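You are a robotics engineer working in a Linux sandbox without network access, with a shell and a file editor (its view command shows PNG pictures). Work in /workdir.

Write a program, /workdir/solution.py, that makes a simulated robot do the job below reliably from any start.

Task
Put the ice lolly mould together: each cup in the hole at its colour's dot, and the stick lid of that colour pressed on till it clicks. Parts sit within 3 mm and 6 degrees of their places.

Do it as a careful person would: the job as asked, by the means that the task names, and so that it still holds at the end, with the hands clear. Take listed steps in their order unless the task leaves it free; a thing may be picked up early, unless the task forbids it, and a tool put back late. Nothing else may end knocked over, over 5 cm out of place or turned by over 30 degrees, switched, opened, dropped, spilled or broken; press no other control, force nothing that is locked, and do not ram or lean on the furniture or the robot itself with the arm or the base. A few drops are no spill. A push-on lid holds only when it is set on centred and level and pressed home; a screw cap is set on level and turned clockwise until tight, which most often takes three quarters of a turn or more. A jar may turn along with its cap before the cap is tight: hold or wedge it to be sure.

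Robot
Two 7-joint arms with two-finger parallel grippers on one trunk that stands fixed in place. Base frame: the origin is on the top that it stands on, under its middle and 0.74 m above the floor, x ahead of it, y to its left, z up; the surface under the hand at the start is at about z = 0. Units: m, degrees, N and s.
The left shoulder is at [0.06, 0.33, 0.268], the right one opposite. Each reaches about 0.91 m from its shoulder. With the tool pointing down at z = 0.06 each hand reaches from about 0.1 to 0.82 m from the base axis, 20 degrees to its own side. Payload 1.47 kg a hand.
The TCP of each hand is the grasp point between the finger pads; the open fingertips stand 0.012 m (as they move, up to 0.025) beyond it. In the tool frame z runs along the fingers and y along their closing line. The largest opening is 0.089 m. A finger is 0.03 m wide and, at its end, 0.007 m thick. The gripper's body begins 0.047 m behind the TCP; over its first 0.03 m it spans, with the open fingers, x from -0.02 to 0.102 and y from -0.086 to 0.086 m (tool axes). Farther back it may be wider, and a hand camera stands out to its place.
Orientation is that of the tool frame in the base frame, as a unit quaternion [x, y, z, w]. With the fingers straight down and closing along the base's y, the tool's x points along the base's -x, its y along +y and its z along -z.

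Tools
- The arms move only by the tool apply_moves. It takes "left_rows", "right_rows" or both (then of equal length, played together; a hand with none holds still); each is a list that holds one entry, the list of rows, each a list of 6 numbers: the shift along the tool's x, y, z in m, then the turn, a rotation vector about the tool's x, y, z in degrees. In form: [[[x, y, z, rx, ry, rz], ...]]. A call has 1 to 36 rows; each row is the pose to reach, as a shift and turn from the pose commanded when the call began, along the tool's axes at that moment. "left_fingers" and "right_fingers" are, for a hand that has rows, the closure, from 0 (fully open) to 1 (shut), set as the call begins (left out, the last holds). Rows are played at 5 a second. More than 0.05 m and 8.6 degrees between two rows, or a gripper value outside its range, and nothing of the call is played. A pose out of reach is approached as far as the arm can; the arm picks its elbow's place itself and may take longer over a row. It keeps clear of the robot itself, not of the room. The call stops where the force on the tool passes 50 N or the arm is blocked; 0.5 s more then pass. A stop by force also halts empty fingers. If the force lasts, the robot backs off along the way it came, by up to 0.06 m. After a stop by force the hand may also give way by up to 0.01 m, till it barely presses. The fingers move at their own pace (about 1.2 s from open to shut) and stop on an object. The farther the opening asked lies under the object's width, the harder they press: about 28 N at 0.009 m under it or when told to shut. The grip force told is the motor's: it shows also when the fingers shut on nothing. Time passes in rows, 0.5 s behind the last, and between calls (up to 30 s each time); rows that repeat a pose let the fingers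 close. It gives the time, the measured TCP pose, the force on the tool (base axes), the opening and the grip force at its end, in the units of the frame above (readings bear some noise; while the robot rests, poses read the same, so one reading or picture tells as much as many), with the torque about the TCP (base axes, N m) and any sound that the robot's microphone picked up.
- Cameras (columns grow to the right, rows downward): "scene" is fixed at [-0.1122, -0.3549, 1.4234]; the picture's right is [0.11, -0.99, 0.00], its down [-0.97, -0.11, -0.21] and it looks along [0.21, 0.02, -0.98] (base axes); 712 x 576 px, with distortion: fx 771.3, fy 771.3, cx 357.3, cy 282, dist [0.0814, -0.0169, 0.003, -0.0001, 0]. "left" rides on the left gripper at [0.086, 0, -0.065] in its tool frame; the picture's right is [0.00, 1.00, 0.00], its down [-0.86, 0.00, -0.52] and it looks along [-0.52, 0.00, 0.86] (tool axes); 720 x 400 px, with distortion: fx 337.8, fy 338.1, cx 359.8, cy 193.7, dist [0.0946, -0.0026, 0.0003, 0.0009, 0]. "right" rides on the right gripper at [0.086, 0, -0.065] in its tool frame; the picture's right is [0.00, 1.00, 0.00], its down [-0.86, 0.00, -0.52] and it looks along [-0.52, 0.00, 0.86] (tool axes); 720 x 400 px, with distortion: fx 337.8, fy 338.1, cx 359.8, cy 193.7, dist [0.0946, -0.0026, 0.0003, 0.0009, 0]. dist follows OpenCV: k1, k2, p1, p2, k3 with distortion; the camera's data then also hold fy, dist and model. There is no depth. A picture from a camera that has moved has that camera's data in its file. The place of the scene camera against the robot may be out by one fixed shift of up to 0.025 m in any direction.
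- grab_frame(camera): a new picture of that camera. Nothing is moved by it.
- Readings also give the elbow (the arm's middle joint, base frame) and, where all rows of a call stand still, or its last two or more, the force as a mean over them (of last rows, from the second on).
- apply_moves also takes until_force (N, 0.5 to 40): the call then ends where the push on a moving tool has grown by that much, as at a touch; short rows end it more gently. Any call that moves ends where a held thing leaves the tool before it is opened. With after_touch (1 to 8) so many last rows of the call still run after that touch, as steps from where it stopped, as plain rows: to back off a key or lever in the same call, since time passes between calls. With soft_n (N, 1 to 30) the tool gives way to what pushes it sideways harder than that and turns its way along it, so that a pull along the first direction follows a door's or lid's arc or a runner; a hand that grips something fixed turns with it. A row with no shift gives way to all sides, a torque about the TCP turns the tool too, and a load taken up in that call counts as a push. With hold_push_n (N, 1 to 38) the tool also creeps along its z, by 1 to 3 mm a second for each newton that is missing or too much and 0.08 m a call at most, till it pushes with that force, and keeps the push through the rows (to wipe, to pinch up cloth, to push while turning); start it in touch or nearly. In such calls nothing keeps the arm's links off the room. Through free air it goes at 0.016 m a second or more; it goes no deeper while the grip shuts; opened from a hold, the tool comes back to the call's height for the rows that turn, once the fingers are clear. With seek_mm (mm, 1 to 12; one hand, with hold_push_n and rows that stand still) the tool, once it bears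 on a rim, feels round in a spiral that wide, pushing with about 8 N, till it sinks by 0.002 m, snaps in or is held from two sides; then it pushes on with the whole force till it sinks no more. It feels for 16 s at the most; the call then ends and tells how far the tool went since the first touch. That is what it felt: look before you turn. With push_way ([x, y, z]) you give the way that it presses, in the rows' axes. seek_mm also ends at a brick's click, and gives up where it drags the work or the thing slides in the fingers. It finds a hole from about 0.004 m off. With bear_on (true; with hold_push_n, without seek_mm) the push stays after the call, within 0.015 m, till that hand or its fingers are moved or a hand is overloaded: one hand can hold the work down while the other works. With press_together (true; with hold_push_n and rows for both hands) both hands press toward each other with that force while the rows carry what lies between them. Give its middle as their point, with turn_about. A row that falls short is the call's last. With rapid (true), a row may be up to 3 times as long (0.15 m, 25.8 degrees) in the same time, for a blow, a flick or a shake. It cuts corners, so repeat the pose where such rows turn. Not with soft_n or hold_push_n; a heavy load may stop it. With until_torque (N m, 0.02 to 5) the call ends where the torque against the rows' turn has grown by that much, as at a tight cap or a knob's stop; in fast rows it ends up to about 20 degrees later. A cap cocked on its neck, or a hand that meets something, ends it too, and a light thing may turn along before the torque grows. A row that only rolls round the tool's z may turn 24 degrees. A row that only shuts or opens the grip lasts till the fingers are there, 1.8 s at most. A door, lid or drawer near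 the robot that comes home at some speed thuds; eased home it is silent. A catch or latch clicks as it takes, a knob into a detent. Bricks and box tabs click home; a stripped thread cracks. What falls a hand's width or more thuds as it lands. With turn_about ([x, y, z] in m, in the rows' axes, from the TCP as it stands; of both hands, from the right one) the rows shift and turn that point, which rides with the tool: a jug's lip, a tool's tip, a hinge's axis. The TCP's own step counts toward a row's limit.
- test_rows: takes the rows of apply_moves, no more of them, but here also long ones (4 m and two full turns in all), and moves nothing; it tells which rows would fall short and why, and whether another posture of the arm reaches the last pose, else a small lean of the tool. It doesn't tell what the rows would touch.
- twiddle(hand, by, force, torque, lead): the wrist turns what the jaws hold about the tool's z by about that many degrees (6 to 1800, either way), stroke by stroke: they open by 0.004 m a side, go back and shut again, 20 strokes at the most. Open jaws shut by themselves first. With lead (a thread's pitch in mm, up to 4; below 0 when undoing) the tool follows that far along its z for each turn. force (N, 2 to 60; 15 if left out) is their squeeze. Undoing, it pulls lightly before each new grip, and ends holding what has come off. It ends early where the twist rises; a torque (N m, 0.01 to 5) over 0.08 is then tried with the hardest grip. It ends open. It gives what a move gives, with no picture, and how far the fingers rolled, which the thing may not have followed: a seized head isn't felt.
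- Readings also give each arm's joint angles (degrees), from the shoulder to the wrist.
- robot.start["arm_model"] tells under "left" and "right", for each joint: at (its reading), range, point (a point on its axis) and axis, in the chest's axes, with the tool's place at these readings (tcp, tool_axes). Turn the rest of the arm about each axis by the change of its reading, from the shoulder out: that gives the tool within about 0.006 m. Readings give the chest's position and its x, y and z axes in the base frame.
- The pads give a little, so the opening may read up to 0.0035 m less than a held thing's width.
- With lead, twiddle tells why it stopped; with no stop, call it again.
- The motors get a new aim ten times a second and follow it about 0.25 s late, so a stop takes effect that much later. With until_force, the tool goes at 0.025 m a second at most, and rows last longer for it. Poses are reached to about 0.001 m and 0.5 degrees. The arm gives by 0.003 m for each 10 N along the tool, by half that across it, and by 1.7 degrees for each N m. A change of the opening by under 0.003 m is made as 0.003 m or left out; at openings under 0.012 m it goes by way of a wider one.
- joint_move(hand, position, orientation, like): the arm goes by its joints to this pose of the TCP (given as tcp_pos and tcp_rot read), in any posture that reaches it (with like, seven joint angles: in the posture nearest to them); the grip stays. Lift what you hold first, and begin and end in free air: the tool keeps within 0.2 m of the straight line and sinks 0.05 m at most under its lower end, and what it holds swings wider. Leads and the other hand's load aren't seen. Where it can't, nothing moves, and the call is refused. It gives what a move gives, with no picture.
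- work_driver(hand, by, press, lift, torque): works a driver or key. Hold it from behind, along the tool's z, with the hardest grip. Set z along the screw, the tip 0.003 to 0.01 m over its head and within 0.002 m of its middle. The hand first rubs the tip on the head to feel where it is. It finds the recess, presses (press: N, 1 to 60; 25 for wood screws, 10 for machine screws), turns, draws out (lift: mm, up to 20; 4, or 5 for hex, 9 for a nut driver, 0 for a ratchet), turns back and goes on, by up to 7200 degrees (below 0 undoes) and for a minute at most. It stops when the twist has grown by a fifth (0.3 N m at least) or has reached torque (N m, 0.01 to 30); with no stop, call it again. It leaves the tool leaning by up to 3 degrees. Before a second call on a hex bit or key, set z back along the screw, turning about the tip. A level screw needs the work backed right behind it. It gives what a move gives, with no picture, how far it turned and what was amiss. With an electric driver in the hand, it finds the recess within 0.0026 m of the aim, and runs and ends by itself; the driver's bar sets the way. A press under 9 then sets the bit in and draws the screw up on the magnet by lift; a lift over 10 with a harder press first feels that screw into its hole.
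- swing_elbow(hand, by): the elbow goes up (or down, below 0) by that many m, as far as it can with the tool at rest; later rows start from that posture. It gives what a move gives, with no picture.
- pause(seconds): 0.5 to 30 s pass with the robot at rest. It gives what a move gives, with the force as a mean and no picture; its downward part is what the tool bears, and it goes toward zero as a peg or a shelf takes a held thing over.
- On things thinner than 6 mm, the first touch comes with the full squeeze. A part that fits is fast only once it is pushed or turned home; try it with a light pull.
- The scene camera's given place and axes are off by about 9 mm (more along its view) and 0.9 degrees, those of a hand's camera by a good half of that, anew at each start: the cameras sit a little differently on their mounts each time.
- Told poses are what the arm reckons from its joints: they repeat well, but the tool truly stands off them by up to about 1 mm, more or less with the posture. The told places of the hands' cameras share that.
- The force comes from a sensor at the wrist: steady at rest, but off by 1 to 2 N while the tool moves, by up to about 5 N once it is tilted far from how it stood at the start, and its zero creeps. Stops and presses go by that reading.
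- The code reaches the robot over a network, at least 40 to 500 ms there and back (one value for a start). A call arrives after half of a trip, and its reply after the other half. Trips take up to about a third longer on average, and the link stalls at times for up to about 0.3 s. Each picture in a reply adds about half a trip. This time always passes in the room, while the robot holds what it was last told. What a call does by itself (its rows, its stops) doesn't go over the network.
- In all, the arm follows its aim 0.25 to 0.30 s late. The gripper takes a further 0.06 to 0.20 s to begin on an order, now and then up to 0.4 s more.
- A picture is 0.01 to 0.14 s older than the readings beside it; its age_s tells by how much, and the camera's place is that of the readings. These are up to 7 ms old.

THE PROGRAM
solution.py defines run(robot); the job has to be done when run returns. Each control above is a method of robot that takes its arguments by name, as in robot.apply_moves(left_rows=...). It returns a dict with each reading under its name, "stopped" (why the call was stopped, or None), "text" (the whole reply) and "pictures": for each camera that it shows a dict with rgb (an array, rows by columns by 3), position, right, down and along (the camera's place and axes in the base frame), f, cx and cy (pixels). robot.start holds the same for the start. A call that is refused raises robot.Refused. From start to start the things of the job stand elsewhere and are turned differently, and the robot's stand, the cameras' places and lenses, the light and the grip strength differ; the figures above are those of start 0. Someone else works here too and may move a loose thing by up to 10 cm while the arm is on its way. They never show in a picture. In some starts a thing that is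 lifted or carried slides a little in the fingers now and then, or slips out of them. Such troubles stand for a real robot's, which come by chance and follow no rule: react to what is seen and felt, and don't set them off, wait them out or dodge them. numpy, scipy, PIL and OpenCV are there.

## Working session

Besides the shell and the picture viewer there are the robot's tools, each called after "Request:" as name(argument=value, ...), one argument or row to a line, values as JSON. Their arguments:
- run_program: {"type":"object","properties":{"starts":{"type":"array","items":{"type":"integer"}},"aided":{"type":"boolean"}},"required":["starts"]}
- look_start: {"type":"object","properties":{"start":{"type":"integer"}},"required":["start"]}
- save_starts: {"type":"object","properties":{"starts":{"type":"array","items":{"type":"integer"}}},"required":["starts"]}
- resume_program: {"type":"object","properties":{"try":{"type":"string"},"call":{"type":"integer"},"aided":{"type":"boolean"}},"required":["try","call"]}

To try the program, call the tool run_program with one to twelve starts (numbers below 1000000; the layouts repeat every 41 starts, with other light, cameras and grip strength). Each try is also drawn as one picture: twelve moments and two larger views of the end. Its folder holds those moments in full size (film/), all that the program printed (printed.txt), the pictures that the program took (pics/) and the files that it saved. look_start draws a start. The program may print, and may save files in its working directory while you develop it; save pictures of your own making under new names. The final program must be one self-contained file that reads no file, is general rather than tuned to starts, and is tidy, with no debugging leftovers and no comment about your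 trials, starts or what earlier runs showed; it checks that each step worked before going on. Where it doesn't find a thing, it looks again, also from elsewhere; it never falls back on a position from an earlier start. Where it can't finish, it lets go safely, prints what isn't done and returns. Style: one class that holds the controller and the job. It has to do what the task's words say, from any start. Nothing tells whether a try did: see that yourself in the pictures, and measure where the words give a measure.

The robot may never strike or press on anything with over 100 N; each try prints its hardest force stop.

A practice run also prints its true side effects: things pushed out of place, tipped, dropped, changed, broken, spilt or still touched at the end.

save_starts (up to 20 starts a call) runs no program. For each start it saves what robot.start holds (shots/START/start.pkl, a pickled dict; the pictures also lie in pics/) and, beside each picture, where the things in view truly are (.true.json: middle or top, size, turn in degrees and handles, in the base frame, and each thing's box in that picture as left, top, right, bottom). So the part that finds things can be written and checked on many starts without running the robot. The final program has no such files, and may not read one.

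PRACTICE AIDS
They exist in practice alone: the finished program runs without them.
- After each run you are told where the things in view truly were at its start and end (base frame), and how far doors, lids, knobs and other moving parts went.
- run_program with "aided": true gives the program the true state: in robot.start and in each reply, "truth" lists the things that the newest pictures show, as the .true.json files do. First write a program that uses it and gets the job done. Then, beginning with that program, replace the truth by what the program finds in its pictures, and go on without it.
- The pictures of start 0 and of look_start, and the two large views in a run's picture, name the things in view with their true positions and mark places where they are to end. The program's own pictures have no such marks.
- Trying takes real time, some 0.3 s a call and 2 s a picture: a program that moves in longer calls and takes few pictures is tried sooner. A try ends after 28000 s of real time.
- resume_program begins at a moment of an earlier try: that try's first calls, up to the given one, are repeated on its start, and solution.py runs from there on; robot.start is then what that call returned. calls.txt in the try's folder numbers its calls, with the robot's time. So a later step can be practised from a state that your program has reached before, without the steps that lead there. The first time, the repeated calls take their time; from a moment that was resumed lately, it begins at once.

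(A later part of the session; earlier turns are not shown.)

View /workdir/pics/m.png

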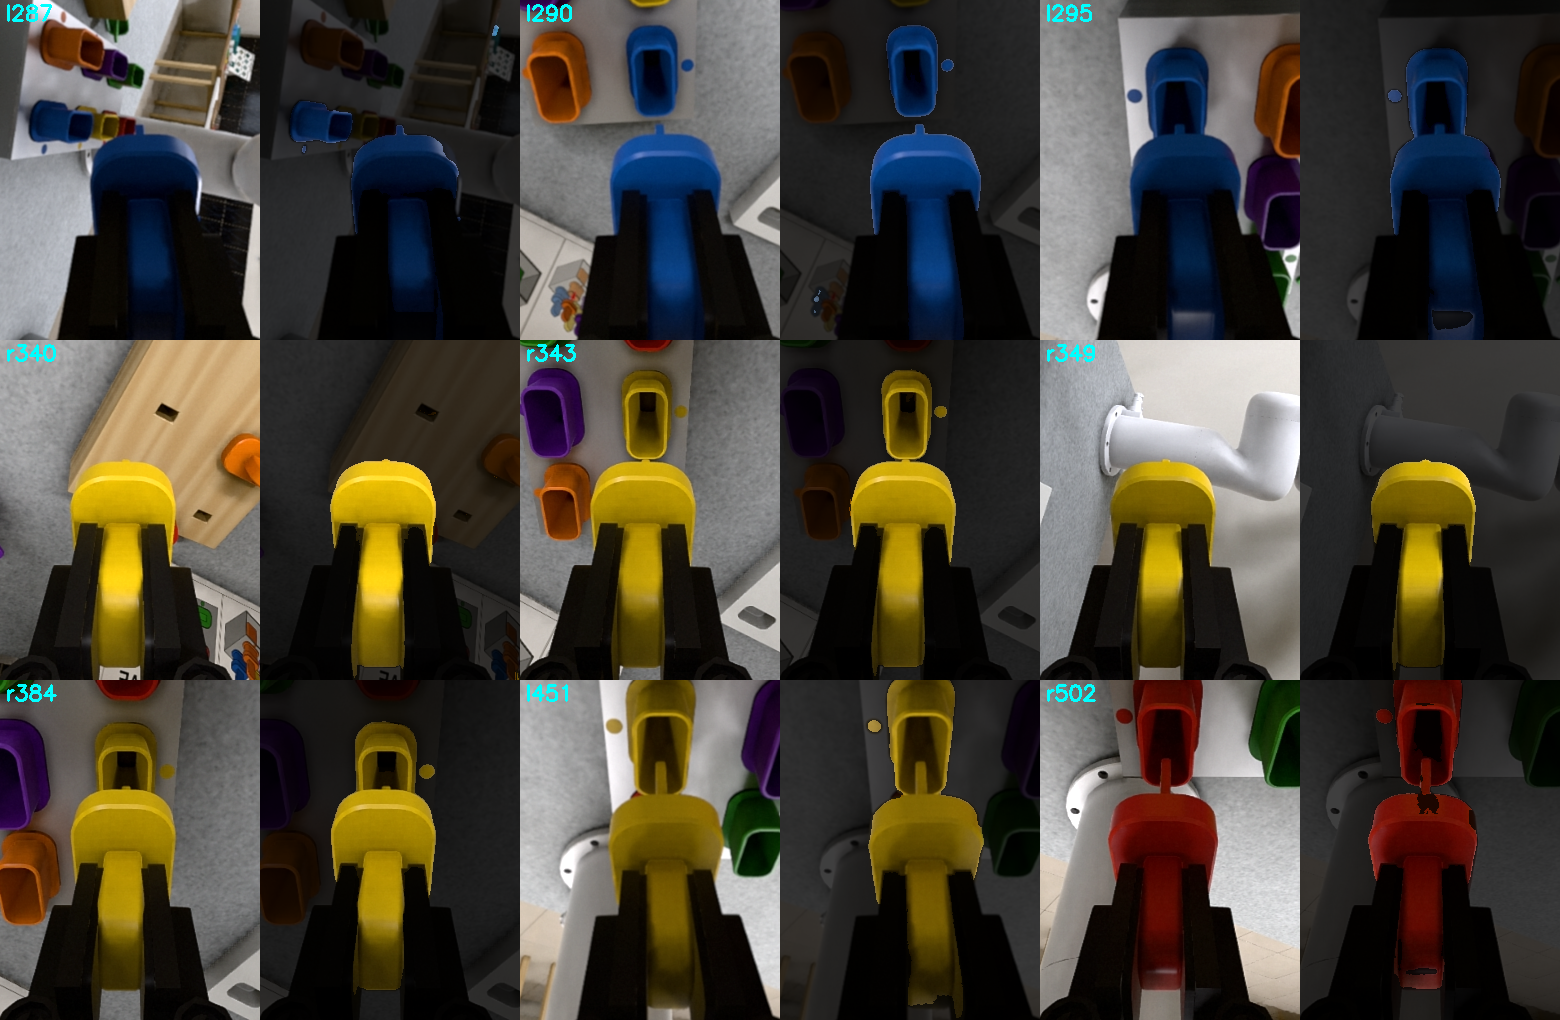

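```bash
cd /workdir && wc -l src/*.py && cat src/a_geometry.py src/b_models.py
```

```text
  113 src/a_geometry.py
  322 src/b_models.py
  422 src/c_vision.py
  280 src/d_control.py
  288 src/e_sight.py
  179 src/f_plan.py
  233 src/g_job.py
 1837 total
"""Puts the ice lolly mould together with two arms.

The hand cameras are calibrated on the stand's dots, and every cup and lid is found by fitting its
outline to the pictures. A part that lies on its side is passed from hand to hand to bring it upright.
All moves are checked beforehand against a model of the arms and of what stands on the table.
"""
from itertools import combinations, islice, permutations, product
from types import SimpleNamespace as Record

import cv2
import numpy as np
from scipy.optimize import least_squares, linear_sum_assignment
from scipy.sparse.csgraph import dijkstra
from scipy.spatial.transform import Rotation

HANDS = ("left", "right")
OTHER = {"left": "right", "right": "left"}
COLOURS = ("red", "yellow", "blue", "green", "purple", "orange")
WOOD = len(COLOURS)
UP = np.array([0.0, 0.0, 1.0])


# ---------------------------------------------------------------- poses

def pose(position=(0, 0, 0), rotation=None):
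    frame = np.eye(4)
    frame[:3, 3] = position
    if rotation is not None:
        frame[:3, :3] = rotation
    return frame


def shift(x=0.0, y=0.0, z=0.0):
    return pose((x, y, z))


def turn(axis, degrees):
    i = "xyz".index(axis)
    j, k = (i + 1) % 3, (i + 2) % 3
    frame = np.eye(4)
    frame[j, j] = frame[k, k] = np.cos(np.radians(degrees))
    frame[k, j] = np.sin(np.radians(degrees))
    frame[j, k] = -frame[k, j]
    return frame


def level(x, y, z, yaw):
    return shift(x, y, z) @ turn("z", yaw)


def nudge(step):
    """The pose of a shift and a rotation vector in radians."""
    return pose(step[:3], cv2.Rodrigues(np.array(step[3:6], float))[0])


def inverse(frame):
    return pose(-frame[:3, :3].T @ frame[:3, 3], frame[:3, :3].T)


def carry(frame, points):
    return np.asarray(points) @ frame[:3, :3].T + frame[:3, 3]


def rotation_vector(rotation):
    return cv2.Rodrigues(np.ascontiguousarray(rotation))[0].ravel()


def heading(frame):
    return np.degrees(np.arctan2(frame[1, 0], frame[0, 0]))


def lean(frame):
    """Degrees between a frame's z and the vertical."""
    return np.degrees(np.arccos(np.clip(frame[2, 2], -1, 1)))


def apart(a, b):
    """Metres and degrees between two poses."""
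    return (np.linalg.norm(a[:3, 3] - b[:3, 3]),
            np.degrees(np.linalg.norm(rotation_vector(a[:3, :3].T @ b[:3, :3]))))


def twin(frame, like):
    """Cups and lids look the same after half a turn: the one of the two poses that is nearer to like."""
    return frame if np.trace(frame[:3, :2].T @ like[:3, :2]) >= 0 else frame @ turn("z", 180)


def between(a, b, share):
    step = inverse(a) @ b
    return a @ nudge(share * np.r_[step[:3, 3], rotation_vector(step[:3, :3])])


def rounded(half_a, half_b, radius):
    """The outline of a rectangle with round corners."""
    points = []
    for k, (sa, sb) in enumerate(((1, 1), (-1, 1), (-1, -1), (1, -1))):
        angles = np.radians(90 * k + np.linspace(0, 90, 5))
        points.append(np.c_[sa * (half_a - radius) + radius * np.cos(angles),
                            sb * (half_b - radius) + radius * np.sin(angles)])
    return np.vstack(points)


def loft(*rings):
    """The corners of a convex solid through level rings (z, half x, half y, corner radius)."""
    return np.vstack([np.c_[rounded(*ring[1:]), np.full(20, ring[0])] for ring in rings])


def blade(low, high, half_x, half_y, radius):
    """The corners of a flat upright tab with round corners."""
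    x, z = rounded(half_x, (high - low) / 2, radius).T
    return np.vstack([np.c_[x, np.full(20, y), z + (high + low) / 2] for y in (-half_y, half_y)])


# ---------------------------------------------------------------- solids

def boxes(frame, sizes):
    """Boxes from rows (middle, half sizes, radius of the upright edges), as rows (middle, axes, sizes)."""
    sizes = np.array(sizes, float).reshape(-1, 7)
    return np.c_[carry(frame, sizes[:, :3]), np.tile(frame[:3, :3].ravel(), (len(sizes), 1)), sizes[:, 3:]]


def within_boxes(points, solids):
    """Points in the frame of each box."""
    axes = solids[:, 3:12].reshape(-1, 3, 3)
    local = (points.reshape(-1, 3) @ axes.transpose(1, 0, 2).reshape(3, -1)).reshape(-1, len(solids), 3)
    return local - np.einsum("bi,bij->bj", solids[:, :3], axes)


def box_distances(points, solids):
    over = np.abs(within_boxes(points, solids)) - solids[:, 12:15]
    x, y, z = over[..., 0] + solids[:, 15], over[..., 1] + solids[:, 15], over[..., 2]
    flat = np.hypot(np.maximum(x, 0), np.maximum(y, 0)) + np.minimum(np.maximum(x, y), 0) - solids[:, 15]
    return np.hypot(np.maximum(flat, 0), np.maximum(z, 0)) + np.minimum(np.maximum(flat, z), 0)


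def clearance(centres, radii, solids, enough=0.05):
    """For each set of balls (sets, balls, 3), its least distance from the boxes, up to enough."""
    least = np.full(len(centres), enough)
    low, high = centres.min(0), centres.max(0)
    span = np.linalg.norm(high - low, axis=1) / 2 + radii + enough
    radii = np.broadcast_to(radii, span.shape)
    near = box_distances((low + high) / 2, solids) < span[:, None]
    for k in np.flatnonzero(near.any(0)):
        balls = near[:, k]
        gaps = box_distances(centres[:, balls], solids[k:k + 1]).reshape(len(centres), -1) - radii[balls]
        least = np.minimum(least, gaps.min(1))
    return least


def ball_clearance(centres, radii, others, other_radii):
    """For each set of balls, its least distance from other balls (one set, or one for each)."""
    squares = ((centres ** 2).sum(-1)[..., None] + (others ** 2).sum(-1)[..., None, :]
               - 2 * centres @ np.swapaxes(others, -1, -2))
    return (np.sqrt(np.maximum(squares, 0)) - radii[:, None] - other_radii).min((1, 2))


def carry_all(frames, points):
    return points @ np.swapaxes(frames[:, :3, :3], 1, 2) + frames[:, None, :3, 3]


def blocked(eye, points, solids):
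    """Which points lie behind or inside a box, as seen from the eye."""
    flat = points.reshape(-1, 3)
    middle = flat.mean(0)
    line = eye + np.linspace(0, 1, 16)[:, None] * (middle - eye)
    span = np.linalg.norm(flat - middle, axis=1).max() + np.linalg.norm(middle - eye) / 30
    solids = solids[box_distances(line, solids).min(0) < span]
    if not len(solids):
        return np.zeros(points.shape[:-1], bool)
    start = within_boxes(eye, solids)
    way = within_boxes(flat, solids) - start + 1e-12
    half = solids[:, 12:15] - solids[:, 15:] * (0.1, 0.1, 0)
    a, b = (-half - start) / way, (half - start) / way
    enter, leave = np.minimum(a, b).max(2), np.maximum(a, b).min(2)
    return ((enter < leave) & (enter > 0) & (enter < 0.998)).any(1).reshape(points.shape[:-1])


# ---------------------------------------------------------------- the robot

WIDEST = 0.089
LENS = np.array([0.086, 0, -0.065])
LENS_TILT = 31.3
HANDOVER_GAP = 0.075
# Balls round an arm's links (link, x, y, z, radius), from its shoulder with all joints at zero; y is inward.
LINK_BALLS = np.array([
    (0, 0, 0, -0.24, 0.056), (0, 0, 0, -0.19, 0.05), (0, 0, 0, -0.15, 0.05), (0, 0, 0, -0.11, 0.05),
    (1, 0, 0, -0.06, 0.052), (1, 0, -0.005, 0, 0.058), (1, 0, 0.04, 0, 0.055),
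    (2, 0, 0.08, 0, 0.058), (2, 0, 0.08, 0.06, 0.052), (2, 0, 0.06, 0.115, 0.055), (2, 0, 0.01, 0.13, 0.055),
    (2, 0, 0, 0.18, 0.05), (3, 0.02, 0, 0.235, 0.052), (3, 0.0525, 0.005, 0.293, 0.055),
    (3, 0.0525, -0.035, 0.293, 0.05), (4, 0.0525, -0.078, 0.293, 0.052), (4, 0.015, -0.078, 0.335, 0.047),
    (4, -0.025, -0.078, 0.375, 0.05), (4, -0.025, -0.04, 0.375, 0.048), (4, -0.025, 0, 0.38, 0.052),
    (4, -0.025, 0, 0.44, 0.047), (5, -0.025, 0, 0.49, 0.045), (5, -0.025, -0.03, 0.535, 0.04),
    (5, -0.025, -0.06, 0.58, 0.036), (5, -0.025, -0.058, 0.6355, 0.046), (6, -0.025, -0.02, 0.6355, 0.046),
    (6, -0.025, 0.02, 0.6355, 0.05), (6, -0.065, 0, 0.63, 0.048), (6, -0.101, 0, 0.625, 0.052),
    (6, -0.101, 0, 0.68, 0.045)])
MAST = np.vstack([
    boxes(pose(), [(0, 0, 0.023, 0.047, 0.047, 0.023, 0.047), (0, 0, 0.065, 0.037, 0.037, 0.02, 0.03),
                   (-0.02, 0, 0.094, 0.08, 0.026, 0.014, 0.005), (0.06, 0.33, 0.006, 0.064, 0.064, 0.006, 0.064),
                   (0.06, -0.33, 0.006, 0.064, 0.064, 0.006, 0.064)]),
    boxes(shift(-0.005, 0, 0.1) @ turn("y", -14), [(0, 0, 0.42, 0.024, 0.02, 0.42, 0.015)])])


def fingertip(width):
    """How far the fingertips stand beyond the TCP at this opening."""
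    return np.sqrt(0.055 ** 2 - (width / 2 - 0.008) ** 2) - 0.0295


def knuckle(width):
    """The y and z of the outermost corner of a finger's linkage."""
    return 0.044 + 0.39 * width, -0.042 - 0.3 * width


def hand_balls(width):
    """Balls (x, y, z, radius) round the gripper at this opening, in the tool frame."""
    pad, tip, (corner_y, corner_z) = width / 2, fingertip(width), knuckle(width)
    side = [(x, pad + 0.0035, tip - z, 0.0035)
            for x in np.linspace(-0.0118, 0.0118, 5) for z in np.linspace(0.0033, 0.038, 6)]
    side += [(0, pad + 0.007, tip - z, 0.0065) for z in (0.017, 0.027, 0.037)]
    side += [(x, pad + 0.01, tip - 0.047, 0.008) for x in (-0.007, 0.007)]
    side += [(0, *point, 0.009) for point in np.linspace((pad + 0.02, tip - 0.052), (corner_y, corner_z), 3)]
    side += [(0, (corner_y + 0.04) / 2, corner_z - 0.008, 0.01), (0, 0.04, -0.17, 0.02)]
    side += [(x, y, -0.058, 0.012) for x in (-0.011, 0.016) for y in (0.008, 0.025, 0.041)]
    side += [(0.002, 0.024, -0.085, 0.033), (0, 0.015, -0.12, 0.039)]
    side = np.array(side)
    middle = [(0, 0, -0.155, 0.044), (-0.04, 0, -0.095, 0.023), (-0.04, 0, -0.11, 0.023),
              (0.091, 0, -0.081, 0.02), (0.068, 0, -0.1, 0.011), (0.05, 0, -0.113, 0.011)]
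    return np.vstack([side, side * (1, -1, 1, 1), middle])


def padded_hand(width):
    """The gripper's balls with a margin that grows with the distance from the fingertips."""
    balls = hand_balls(width)
    balls[:, 3] += 0.05 * np.maximum(-balls[:, 2] - 0.02, 0)
    return balls


def hand_boxes(tool, width):
    """What of a gripper can hide things from a camera."""
    pad, tip = width / 2, fingertip(width)
    side = np.array([(0, pad + 0.004, tip - 0.021, 0.016, 0.0045, 0.022, 0),
                     (0, pad + 0.01, tip - 0.027, 0.009, 0.005, 0.017, 0),
                     (0, pad + 0.012, tip - 0.052, 0.016, 0.012, 0.012, 0),
                     (0, pad + 0.035, tip - 0.064, 0.009, 0.017, 0.014, 0)])
    body = (0, 0, -0.11, 0.034, 0.053, 0.063, 0)
    return boxes(tool, np.vstack([side, side * (1, -1, 1, 1, 1, 1, 1), body]))


def build_arm(model, chest):
    """An arm's axes, tool and balls with all joints at zero, in the base frame."""
    undo, axes, points = chest, [], []
    for axis, point, angle in zip(np.array(model["axis"]), np.array(model["point"]), model["at"]):
        axis = axis / np.linalg.norm(axis)
        axes.append(undo[:3, :3] @ axis)
        points.append(carry(undo, point))
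        undo = undo @ pose(point) @ nudge(np.r_[0, 0, 0, -np.radians(angle) * axis]) @ pose(-point)
    tool = undo @ pose(model["tcp"], Rotation.from_matrix(np.array(model["tool_axes"]).T).as_matrix())
    side = np.sign(points[0][1])
    limits = np.array(model["range"], float) + (4, -4)
    limits[3] = 12, 174
    return Record(axes=np.array(axes), points=np.array(points), tool=tool, side=side, low=limits[:, 0],
                  high=limits[:, 1], links=LINK_BALLS[:, 0].astype(int), radii=LINK_BALLS[:, 4],
                  balls=points[0] + LINK_BALLS[:, 1:4] * (1, -side, 1),
                  crosses=np.array([np.cross(np.eye(3), axis) for axis in axes]))


def link_frames(arm, joints):
    """For postures (n, 7), the displacement of the base and of each link: (n, 8, 4, 4)."""
    angles = np.radians(joints)[..., None, None]
    turns = np.eye(3) + np.sin(angles) * arm.crosses + (1 - np.cos(angles)) * (arm.crosses @ arm.crosses)
    steps = np.tile(np.eye(4), (len(joints), 8, 1, 1))
    steps[:, 1:, :3, :3] = turns
    steps[:, 1:, :3, 3] = arm.points - (turns @ arm.points[..., None])[..., 0]
    for k in range(2, 8):
        steps[:, k] = steps[:, k - 1] @ steps[:, k]
    return steps


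def tool_at(arm, joints):
    return link_frames(arm, np.array([joints]))[0, 7] @ arm.tool


def arm_balls(arm, joints):
    """For postures (n, 7), the centres of the links' balls and the tool poses."""
    frames = link_frames(arm, joints)
    owners = frames[:, arm.links]
    return (owners[..., :3, :3] @ arm.balls[..., None])[..., 0] + owners[..., :3, 3], frames[:, 7] @ arm.tool


def wrist_lead(arm, joints):
    """How far ahead of the shoulder's upright axis the wrist lies; behind it, the arm won't keep to a posture."""
    frames = link_frames(arm, joints)
    wrists = frames[:, 5, :3, :3] @ arm.points[5] + frames[:, 5, :3, 3] - arm.points[0]
    ahead = (wrists * frames[:, 1, :3, 0]).sum(1)
    return np.where(ahead > 0, np.hypot(wrists[:, 0], wrists[:, 1]), ahead)


def solve_arm(arm, tools, seeds):
    """Postures near the seeds that reach these tool poses, and which of them do."""
    joints = np.array(seeds, float)
    errors = np.ones(len(joints))
    active = np.arange(len(joints))
    for _ in range(30):
        frames = link_frames(arm, joints[active])
        tool = frames[:, 7] @ arm.tool
        error = np.c_[tools[active, :3, 3] - tool[:, :3, 3], 0.25 * (tools[active, :3, 2] - tool[:, :3, 2])]
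        errors[active] = np.linalg.norm(error, axis=1)
        axes = (frames[:, :6, :3, :3] @ arm.axes[:6, :, None])[..., 0]
        points = (frames[:, :6, :3, :3] @ arm.points[:6, :, None])[..., 0] + frames[:, :6, :3, 3]
        slope = np.concatenate([np.cross(axes, tool[:, None, :3, 3] - points),
                                0.25 * np.cross(axes, tool[:, None, :3, 2])], axis=2)
        step = np.linalg.solve(slope @ np.swapaxes(slope, 1, 2) + 2e-4 * np.eye(6), slope @ error[..., None])[..., 0]
        step *= np.minimum(1, 0.4 / (np.abs(step).max(1, keepdims=True) + 1e-9))
        joints[active, :6] = np.clip(joints[active, :6] + np.degrees(step), arm.low[:6], arm.high[:6])
        active = active[errors[active] > 2e-4]
        if not len(active):
            break
    tool = link_frames(arm, joints)[:, 7] @ arm.tool
    roll = np.arctan2((tools[:, :3, 0] * tool[:, :3, 1]).sum(1), (tools[:, :3, 0] * tool[:, :3, 0]).sum(1))
    joints[:, 6] = (joints[:, 6] + np.degrees(roll) * np.sign(arm.axes[6] @ arm.tool[:3, 2]) + 180) % 360 - 180
    return joints, (errors < 1e-3) & (joints[:, 6] > arm.low[6]) & (joints[:, 6] < arm.high[6])


def seed_postures(arm, tools):
    """Elbow-up postures to start from, with the elbow swung to several sides: (n, kinds, 7)."""
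    wrists = tools[:, :3, 3] - 0.24 * tools[:, :3, 2] - arm.points[0]
    bearing = -arm.side * np.degrees(np.arctan2(wrists[:, 1], wrists[:, 0]))
    extent = np.clip(np.hypot(wrists[:, 0], wrists[:, 1]), 0.15, 0.7)
    shoulder, elbow = np.interp(extent, (0.15, 0.7), (-55, 45)), np.interp(extent, (0.15, 0.7), (168, 60))
    kinds = [np.c_[bearing + swing, shoulder, np.full(len(tools), -swing), elbow,
                   np.tile((0, 75, 0), (len(tools), 1))] for swing in (0, 35, -35, 70, -70)]
    return np.stack(kinds, axis=1)


# ---------------------------------------------------------------- the things

PLATE = 0.066
HOLES = np.array([(x, y, PLATE) for y in (0.031, -0.031) for x in (-0.068, 0, 0.068)])
DOTS = HOLES * (1, 1.758, 1)
DOT_AREA = np.pi * 0.0045 ** 2
CUP_SEAT = -0.055       # a seated cup's foot, from the middle of its hole
LID_SEAT = 0.078        # the lower edge of a lid that is pressed home, from its cup's foot
STAND = [(0, 0, 0.065, 0.113, 0.0615, 0.001, 0), (-0.112, 0, 0.033, 0.001, 0.0615, 0.033, 0),
         (0.112, 0, 0.033, 0.001, 0.0615, 0.033, 0), (0, 0, 0.002, 0.113, 0.0615, 0.002, 0)]
LEAFLET_FACE = turn("y", 25) @ shift(z=0.146)
# The other things on the table. Each is found by a face: its pose, half sizes and dark slots, its colour label and
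# the mix of colour channels in which it stands out. Then come the ranges of x and heading, and the thing's boxes.
FIXTURES = {
    "leaflet": Record(face=LEAFLET_FACE @ turn("y", -90), half=(0.146, 0.21), slots=[], label=-1, mix=(0.5, 0.5, 0),
                      x=(0.42, 0.62), yaw=(-18, 18),
                      solids=[(LEAFLET_FACE, (0.02, 0, 0, 0.021, 0.212, 0.148, 0)),
                              (pose(), (0.13, 0, 0.08, 0.065, 0.212, 0.08, 0))]),
    "block": Record(face=shift(z=0.056), half=(0.1, 0.08), slots=[], label=WOOD, mix=(1.5, 0, -0.8),
                    x=(0.1, 0.56), yaw=(-90, 84), solids=[(pose(), (0, 0, 0.028, 0.1, 0.08, 0.028, 0))]),
    "drainer": Record(face=shift(z=0.024), half=(0.1, 0.08), slots=list(product((-0.07, 0, 0.07), (-0.043, 0.043))),
                      label=-1, mix=(0.4, 0.4, 0.2), x=(0.1, 0.56), yaw=(-90, 84),
                      solids=[(pose(), (0, 0, 0.012, 0.1, 0.08, 0.012, 0))]),
    "carton": Record(face=shift(z=0.055) @ turn("y", -90), half=(0.055, 0.1075), slots=[],
                     label=COLOURS.index("orange"), mix=(0.5, 0, -0.35), x=(0.54, 0.7), yaw=(-24, 24),
                     solids=[(pose(), (0.028, 0, 0.06, 0.035, 0.115, 0.06, 0))])}


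def build_grasps(shape, sites):
    """All the ways to take a part by these sites: the tool's pose in the part's frame, and how good each is."""
    grasps = []
    solids = boxes(pose(), shape.sizes)
    for (name, height, closing, width, reaches, cost), angle, flip in product(sites, range(-180, 180, 15), (0, 180)):
        for rank, reach in enumerate(reaches):
            tool = (shift(z=height) @ turn("z", 90 if closing == "x" else 0) @ turn("y", 180 + angle)
                    @ turn("z", flip) @ shift(z=reach - fingertip(width)))
            balls = hand_balls(width + 0.006)
            if clearance(carry(tool, balls[:, :3])[None], balls[:, 3], solids)[0] > 0.0012:
                final = name in ("neck", "handle") and abs(angle) <= 30
                grasps.append(Record(site=name, tool=tool, width=width, final=final, handovers=None,
                                     cost=cost + 0.15 * rank + (0.02 * abs(angle) if final else 0)))
    return grasps


def handover_costs(shape, grasp):
    """The cost of passing a part between this grasp and each of all its grasps; infinite where the hands collide."""
    if grasp.handovers is None:
        own = padded_hand(grasp.width + 0.012)
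        centres = carry(grasp.tool, own[:, :3])
        grasp.handovers = np.full(len(shape.grasps), np.inf)
        for width in {other.width for other in shape.grasps}:
            numbers = np.array([k for k, other in enumerate(shape.grasps) if other.width == width])
            tools = np.array([shape.grasps[k].tool for k in numbers])
            angles = np.degrees(np.arccos(np.clip(tools[:, :3, 2] @ grasp.tool[:3, 2], -1, 1)))
            fair = (angles > 55) & (angles < 155)
            balls = padded_hand(width + 0.012)
            gaps = ball_clearance(carry_all(tools[fair], balls[:, :3]), balls[:, 3], centres, own[:, 3])
            grasp.handovers[numbers[fair]] = np.where(
                gaps > 0.003, 1.5 + 100 * np.maximum(0.01 - gaps, 0) + 0.008 * np.abs(angles[fair] - 105), np.inf)
    return grasp.handovers


def build_shape(solids, sizes, tilts, sites):
    shape = Record(solids=solids, sizes=sizes, corners=np.vstack(solids))
    filling = np.vstack([row[:3] + np.array(list(product(*[
        np.linspace(-half, half, int(half / 0.0045) + 2) * 0.85 for half in row[3:6]]))) for row in np.array(sizes)])
    filling = filling[box_distances(filling, boxes(pose(), sizes)).min(1) < -1e-4]
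    shape.filling = filling[np.random.default_rng(0).permutation(len(filling))[:150]]
    shape.skin = np.vstack([shape.corners[::2], shape.filling[:60]])
    shape.middle = shape.filling.mean(0)
    shape.rests = [shift(z=-carry(tilt, shape.corners)[:, 2].min()) @ tilt for tilt in tilts]
    shape.resting = np.array([level(0, 0, height, yaw) @ shift(*-carry(rest, shape.middle)[:2]) @ rest
                              for rest, height in product(shape.rests, (0.002, 0.008, 0.024, 0.056, PLATE))
                              for yaw in range(0, 360 if 1 < lean(rest) < 179 else 180, 15)])
    shape.leaning = np.array([pose(rotation=axes) @ shift(*-shape.middle)
                              for axes in Rotation.random(240, np.random.default_rng(0)).as_matrix()])
    shape.grasps = build_grasps(shape, sites)
    return shape


def build_shapes():
    """A cup's frame lies in its foot and a lid's in its lower edge; x runs along them and z up."""
    cup = build_shape(
        [loft((0.001, 0.0193, 0.0088, 0.005), (0.0841, 0.0233, 0.0128, 0.0088)),
         loft((0.0547, 0.0274, 0.0168, 0.0126), (0.0577, 0.0274, 0.0168, 0.0126))],
        [(0, 0, 0.0275, 0.0215, 0.0107, 0.0275, 0.006), (0, 0, 0.0562, 0.0275, 0.017, 0.0013, 0.013),
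         (0, 0, 0.0712, 0.0235, 0.013, 0.0138, 0.009)],
        [pose(), turn("x", 82), turn("y", 82), turn("x", 180)],
        [("neck", 0.072, "y", 0.026, (0.011, 0.007, 0.002), 0), ("neck", 0.072, "x", 0.047, (0.011, 0.007), 0.8),
         ("body", 0.028, "x", 0.043, (0.01, 0.005), 0), ("body", 0.028, "y", 0.022, (0.015, 0.008), 0.2)])
    lid = build_shape(
        [loft((0, 0.0269, 0.0165, 0.0123), (0.0096, 0.0269, 0.0165, 0.0123)),
         blade(0, 0.0438, 0.0132, 0.0053, 0.007), blade(-0.0478, 0.009, 0.0053, 0.0016, 0.005)],
        [(0, 0, 0.0048, 0.0273, 0.0167, 0.0048, 0.0125), (0, 0, 0.0268, 0.0135, 0.006, 0.0173, 0),
         (0, 0, -0.024, 0.005, 0.0016, 0.024, 0)],
        [pose(), turn("x", 108), turn("y", 116), turn("x", 72)],
        [("handle", 0.028, "y", 0.012, (0.0155, 0.011, 0.006), 0), ("skirt", 0.005, "x", 0.0545, (0.013, 0.008), 0),
         ("skirt", 0.005, "y", 0.0335, (0.015, 0.004), 0.2), ("stick", -0.028, "x", 0.01, (0.012, 0.006), 0.3),
         ("stick", -0.028, "y", 0.0032, (0.014, 0.008), 0.3), ("edges", 0.028, "x", 0.027, (0.012, 0.005), 1.0)])
    return {"cup": cup, "lid": lid}
```

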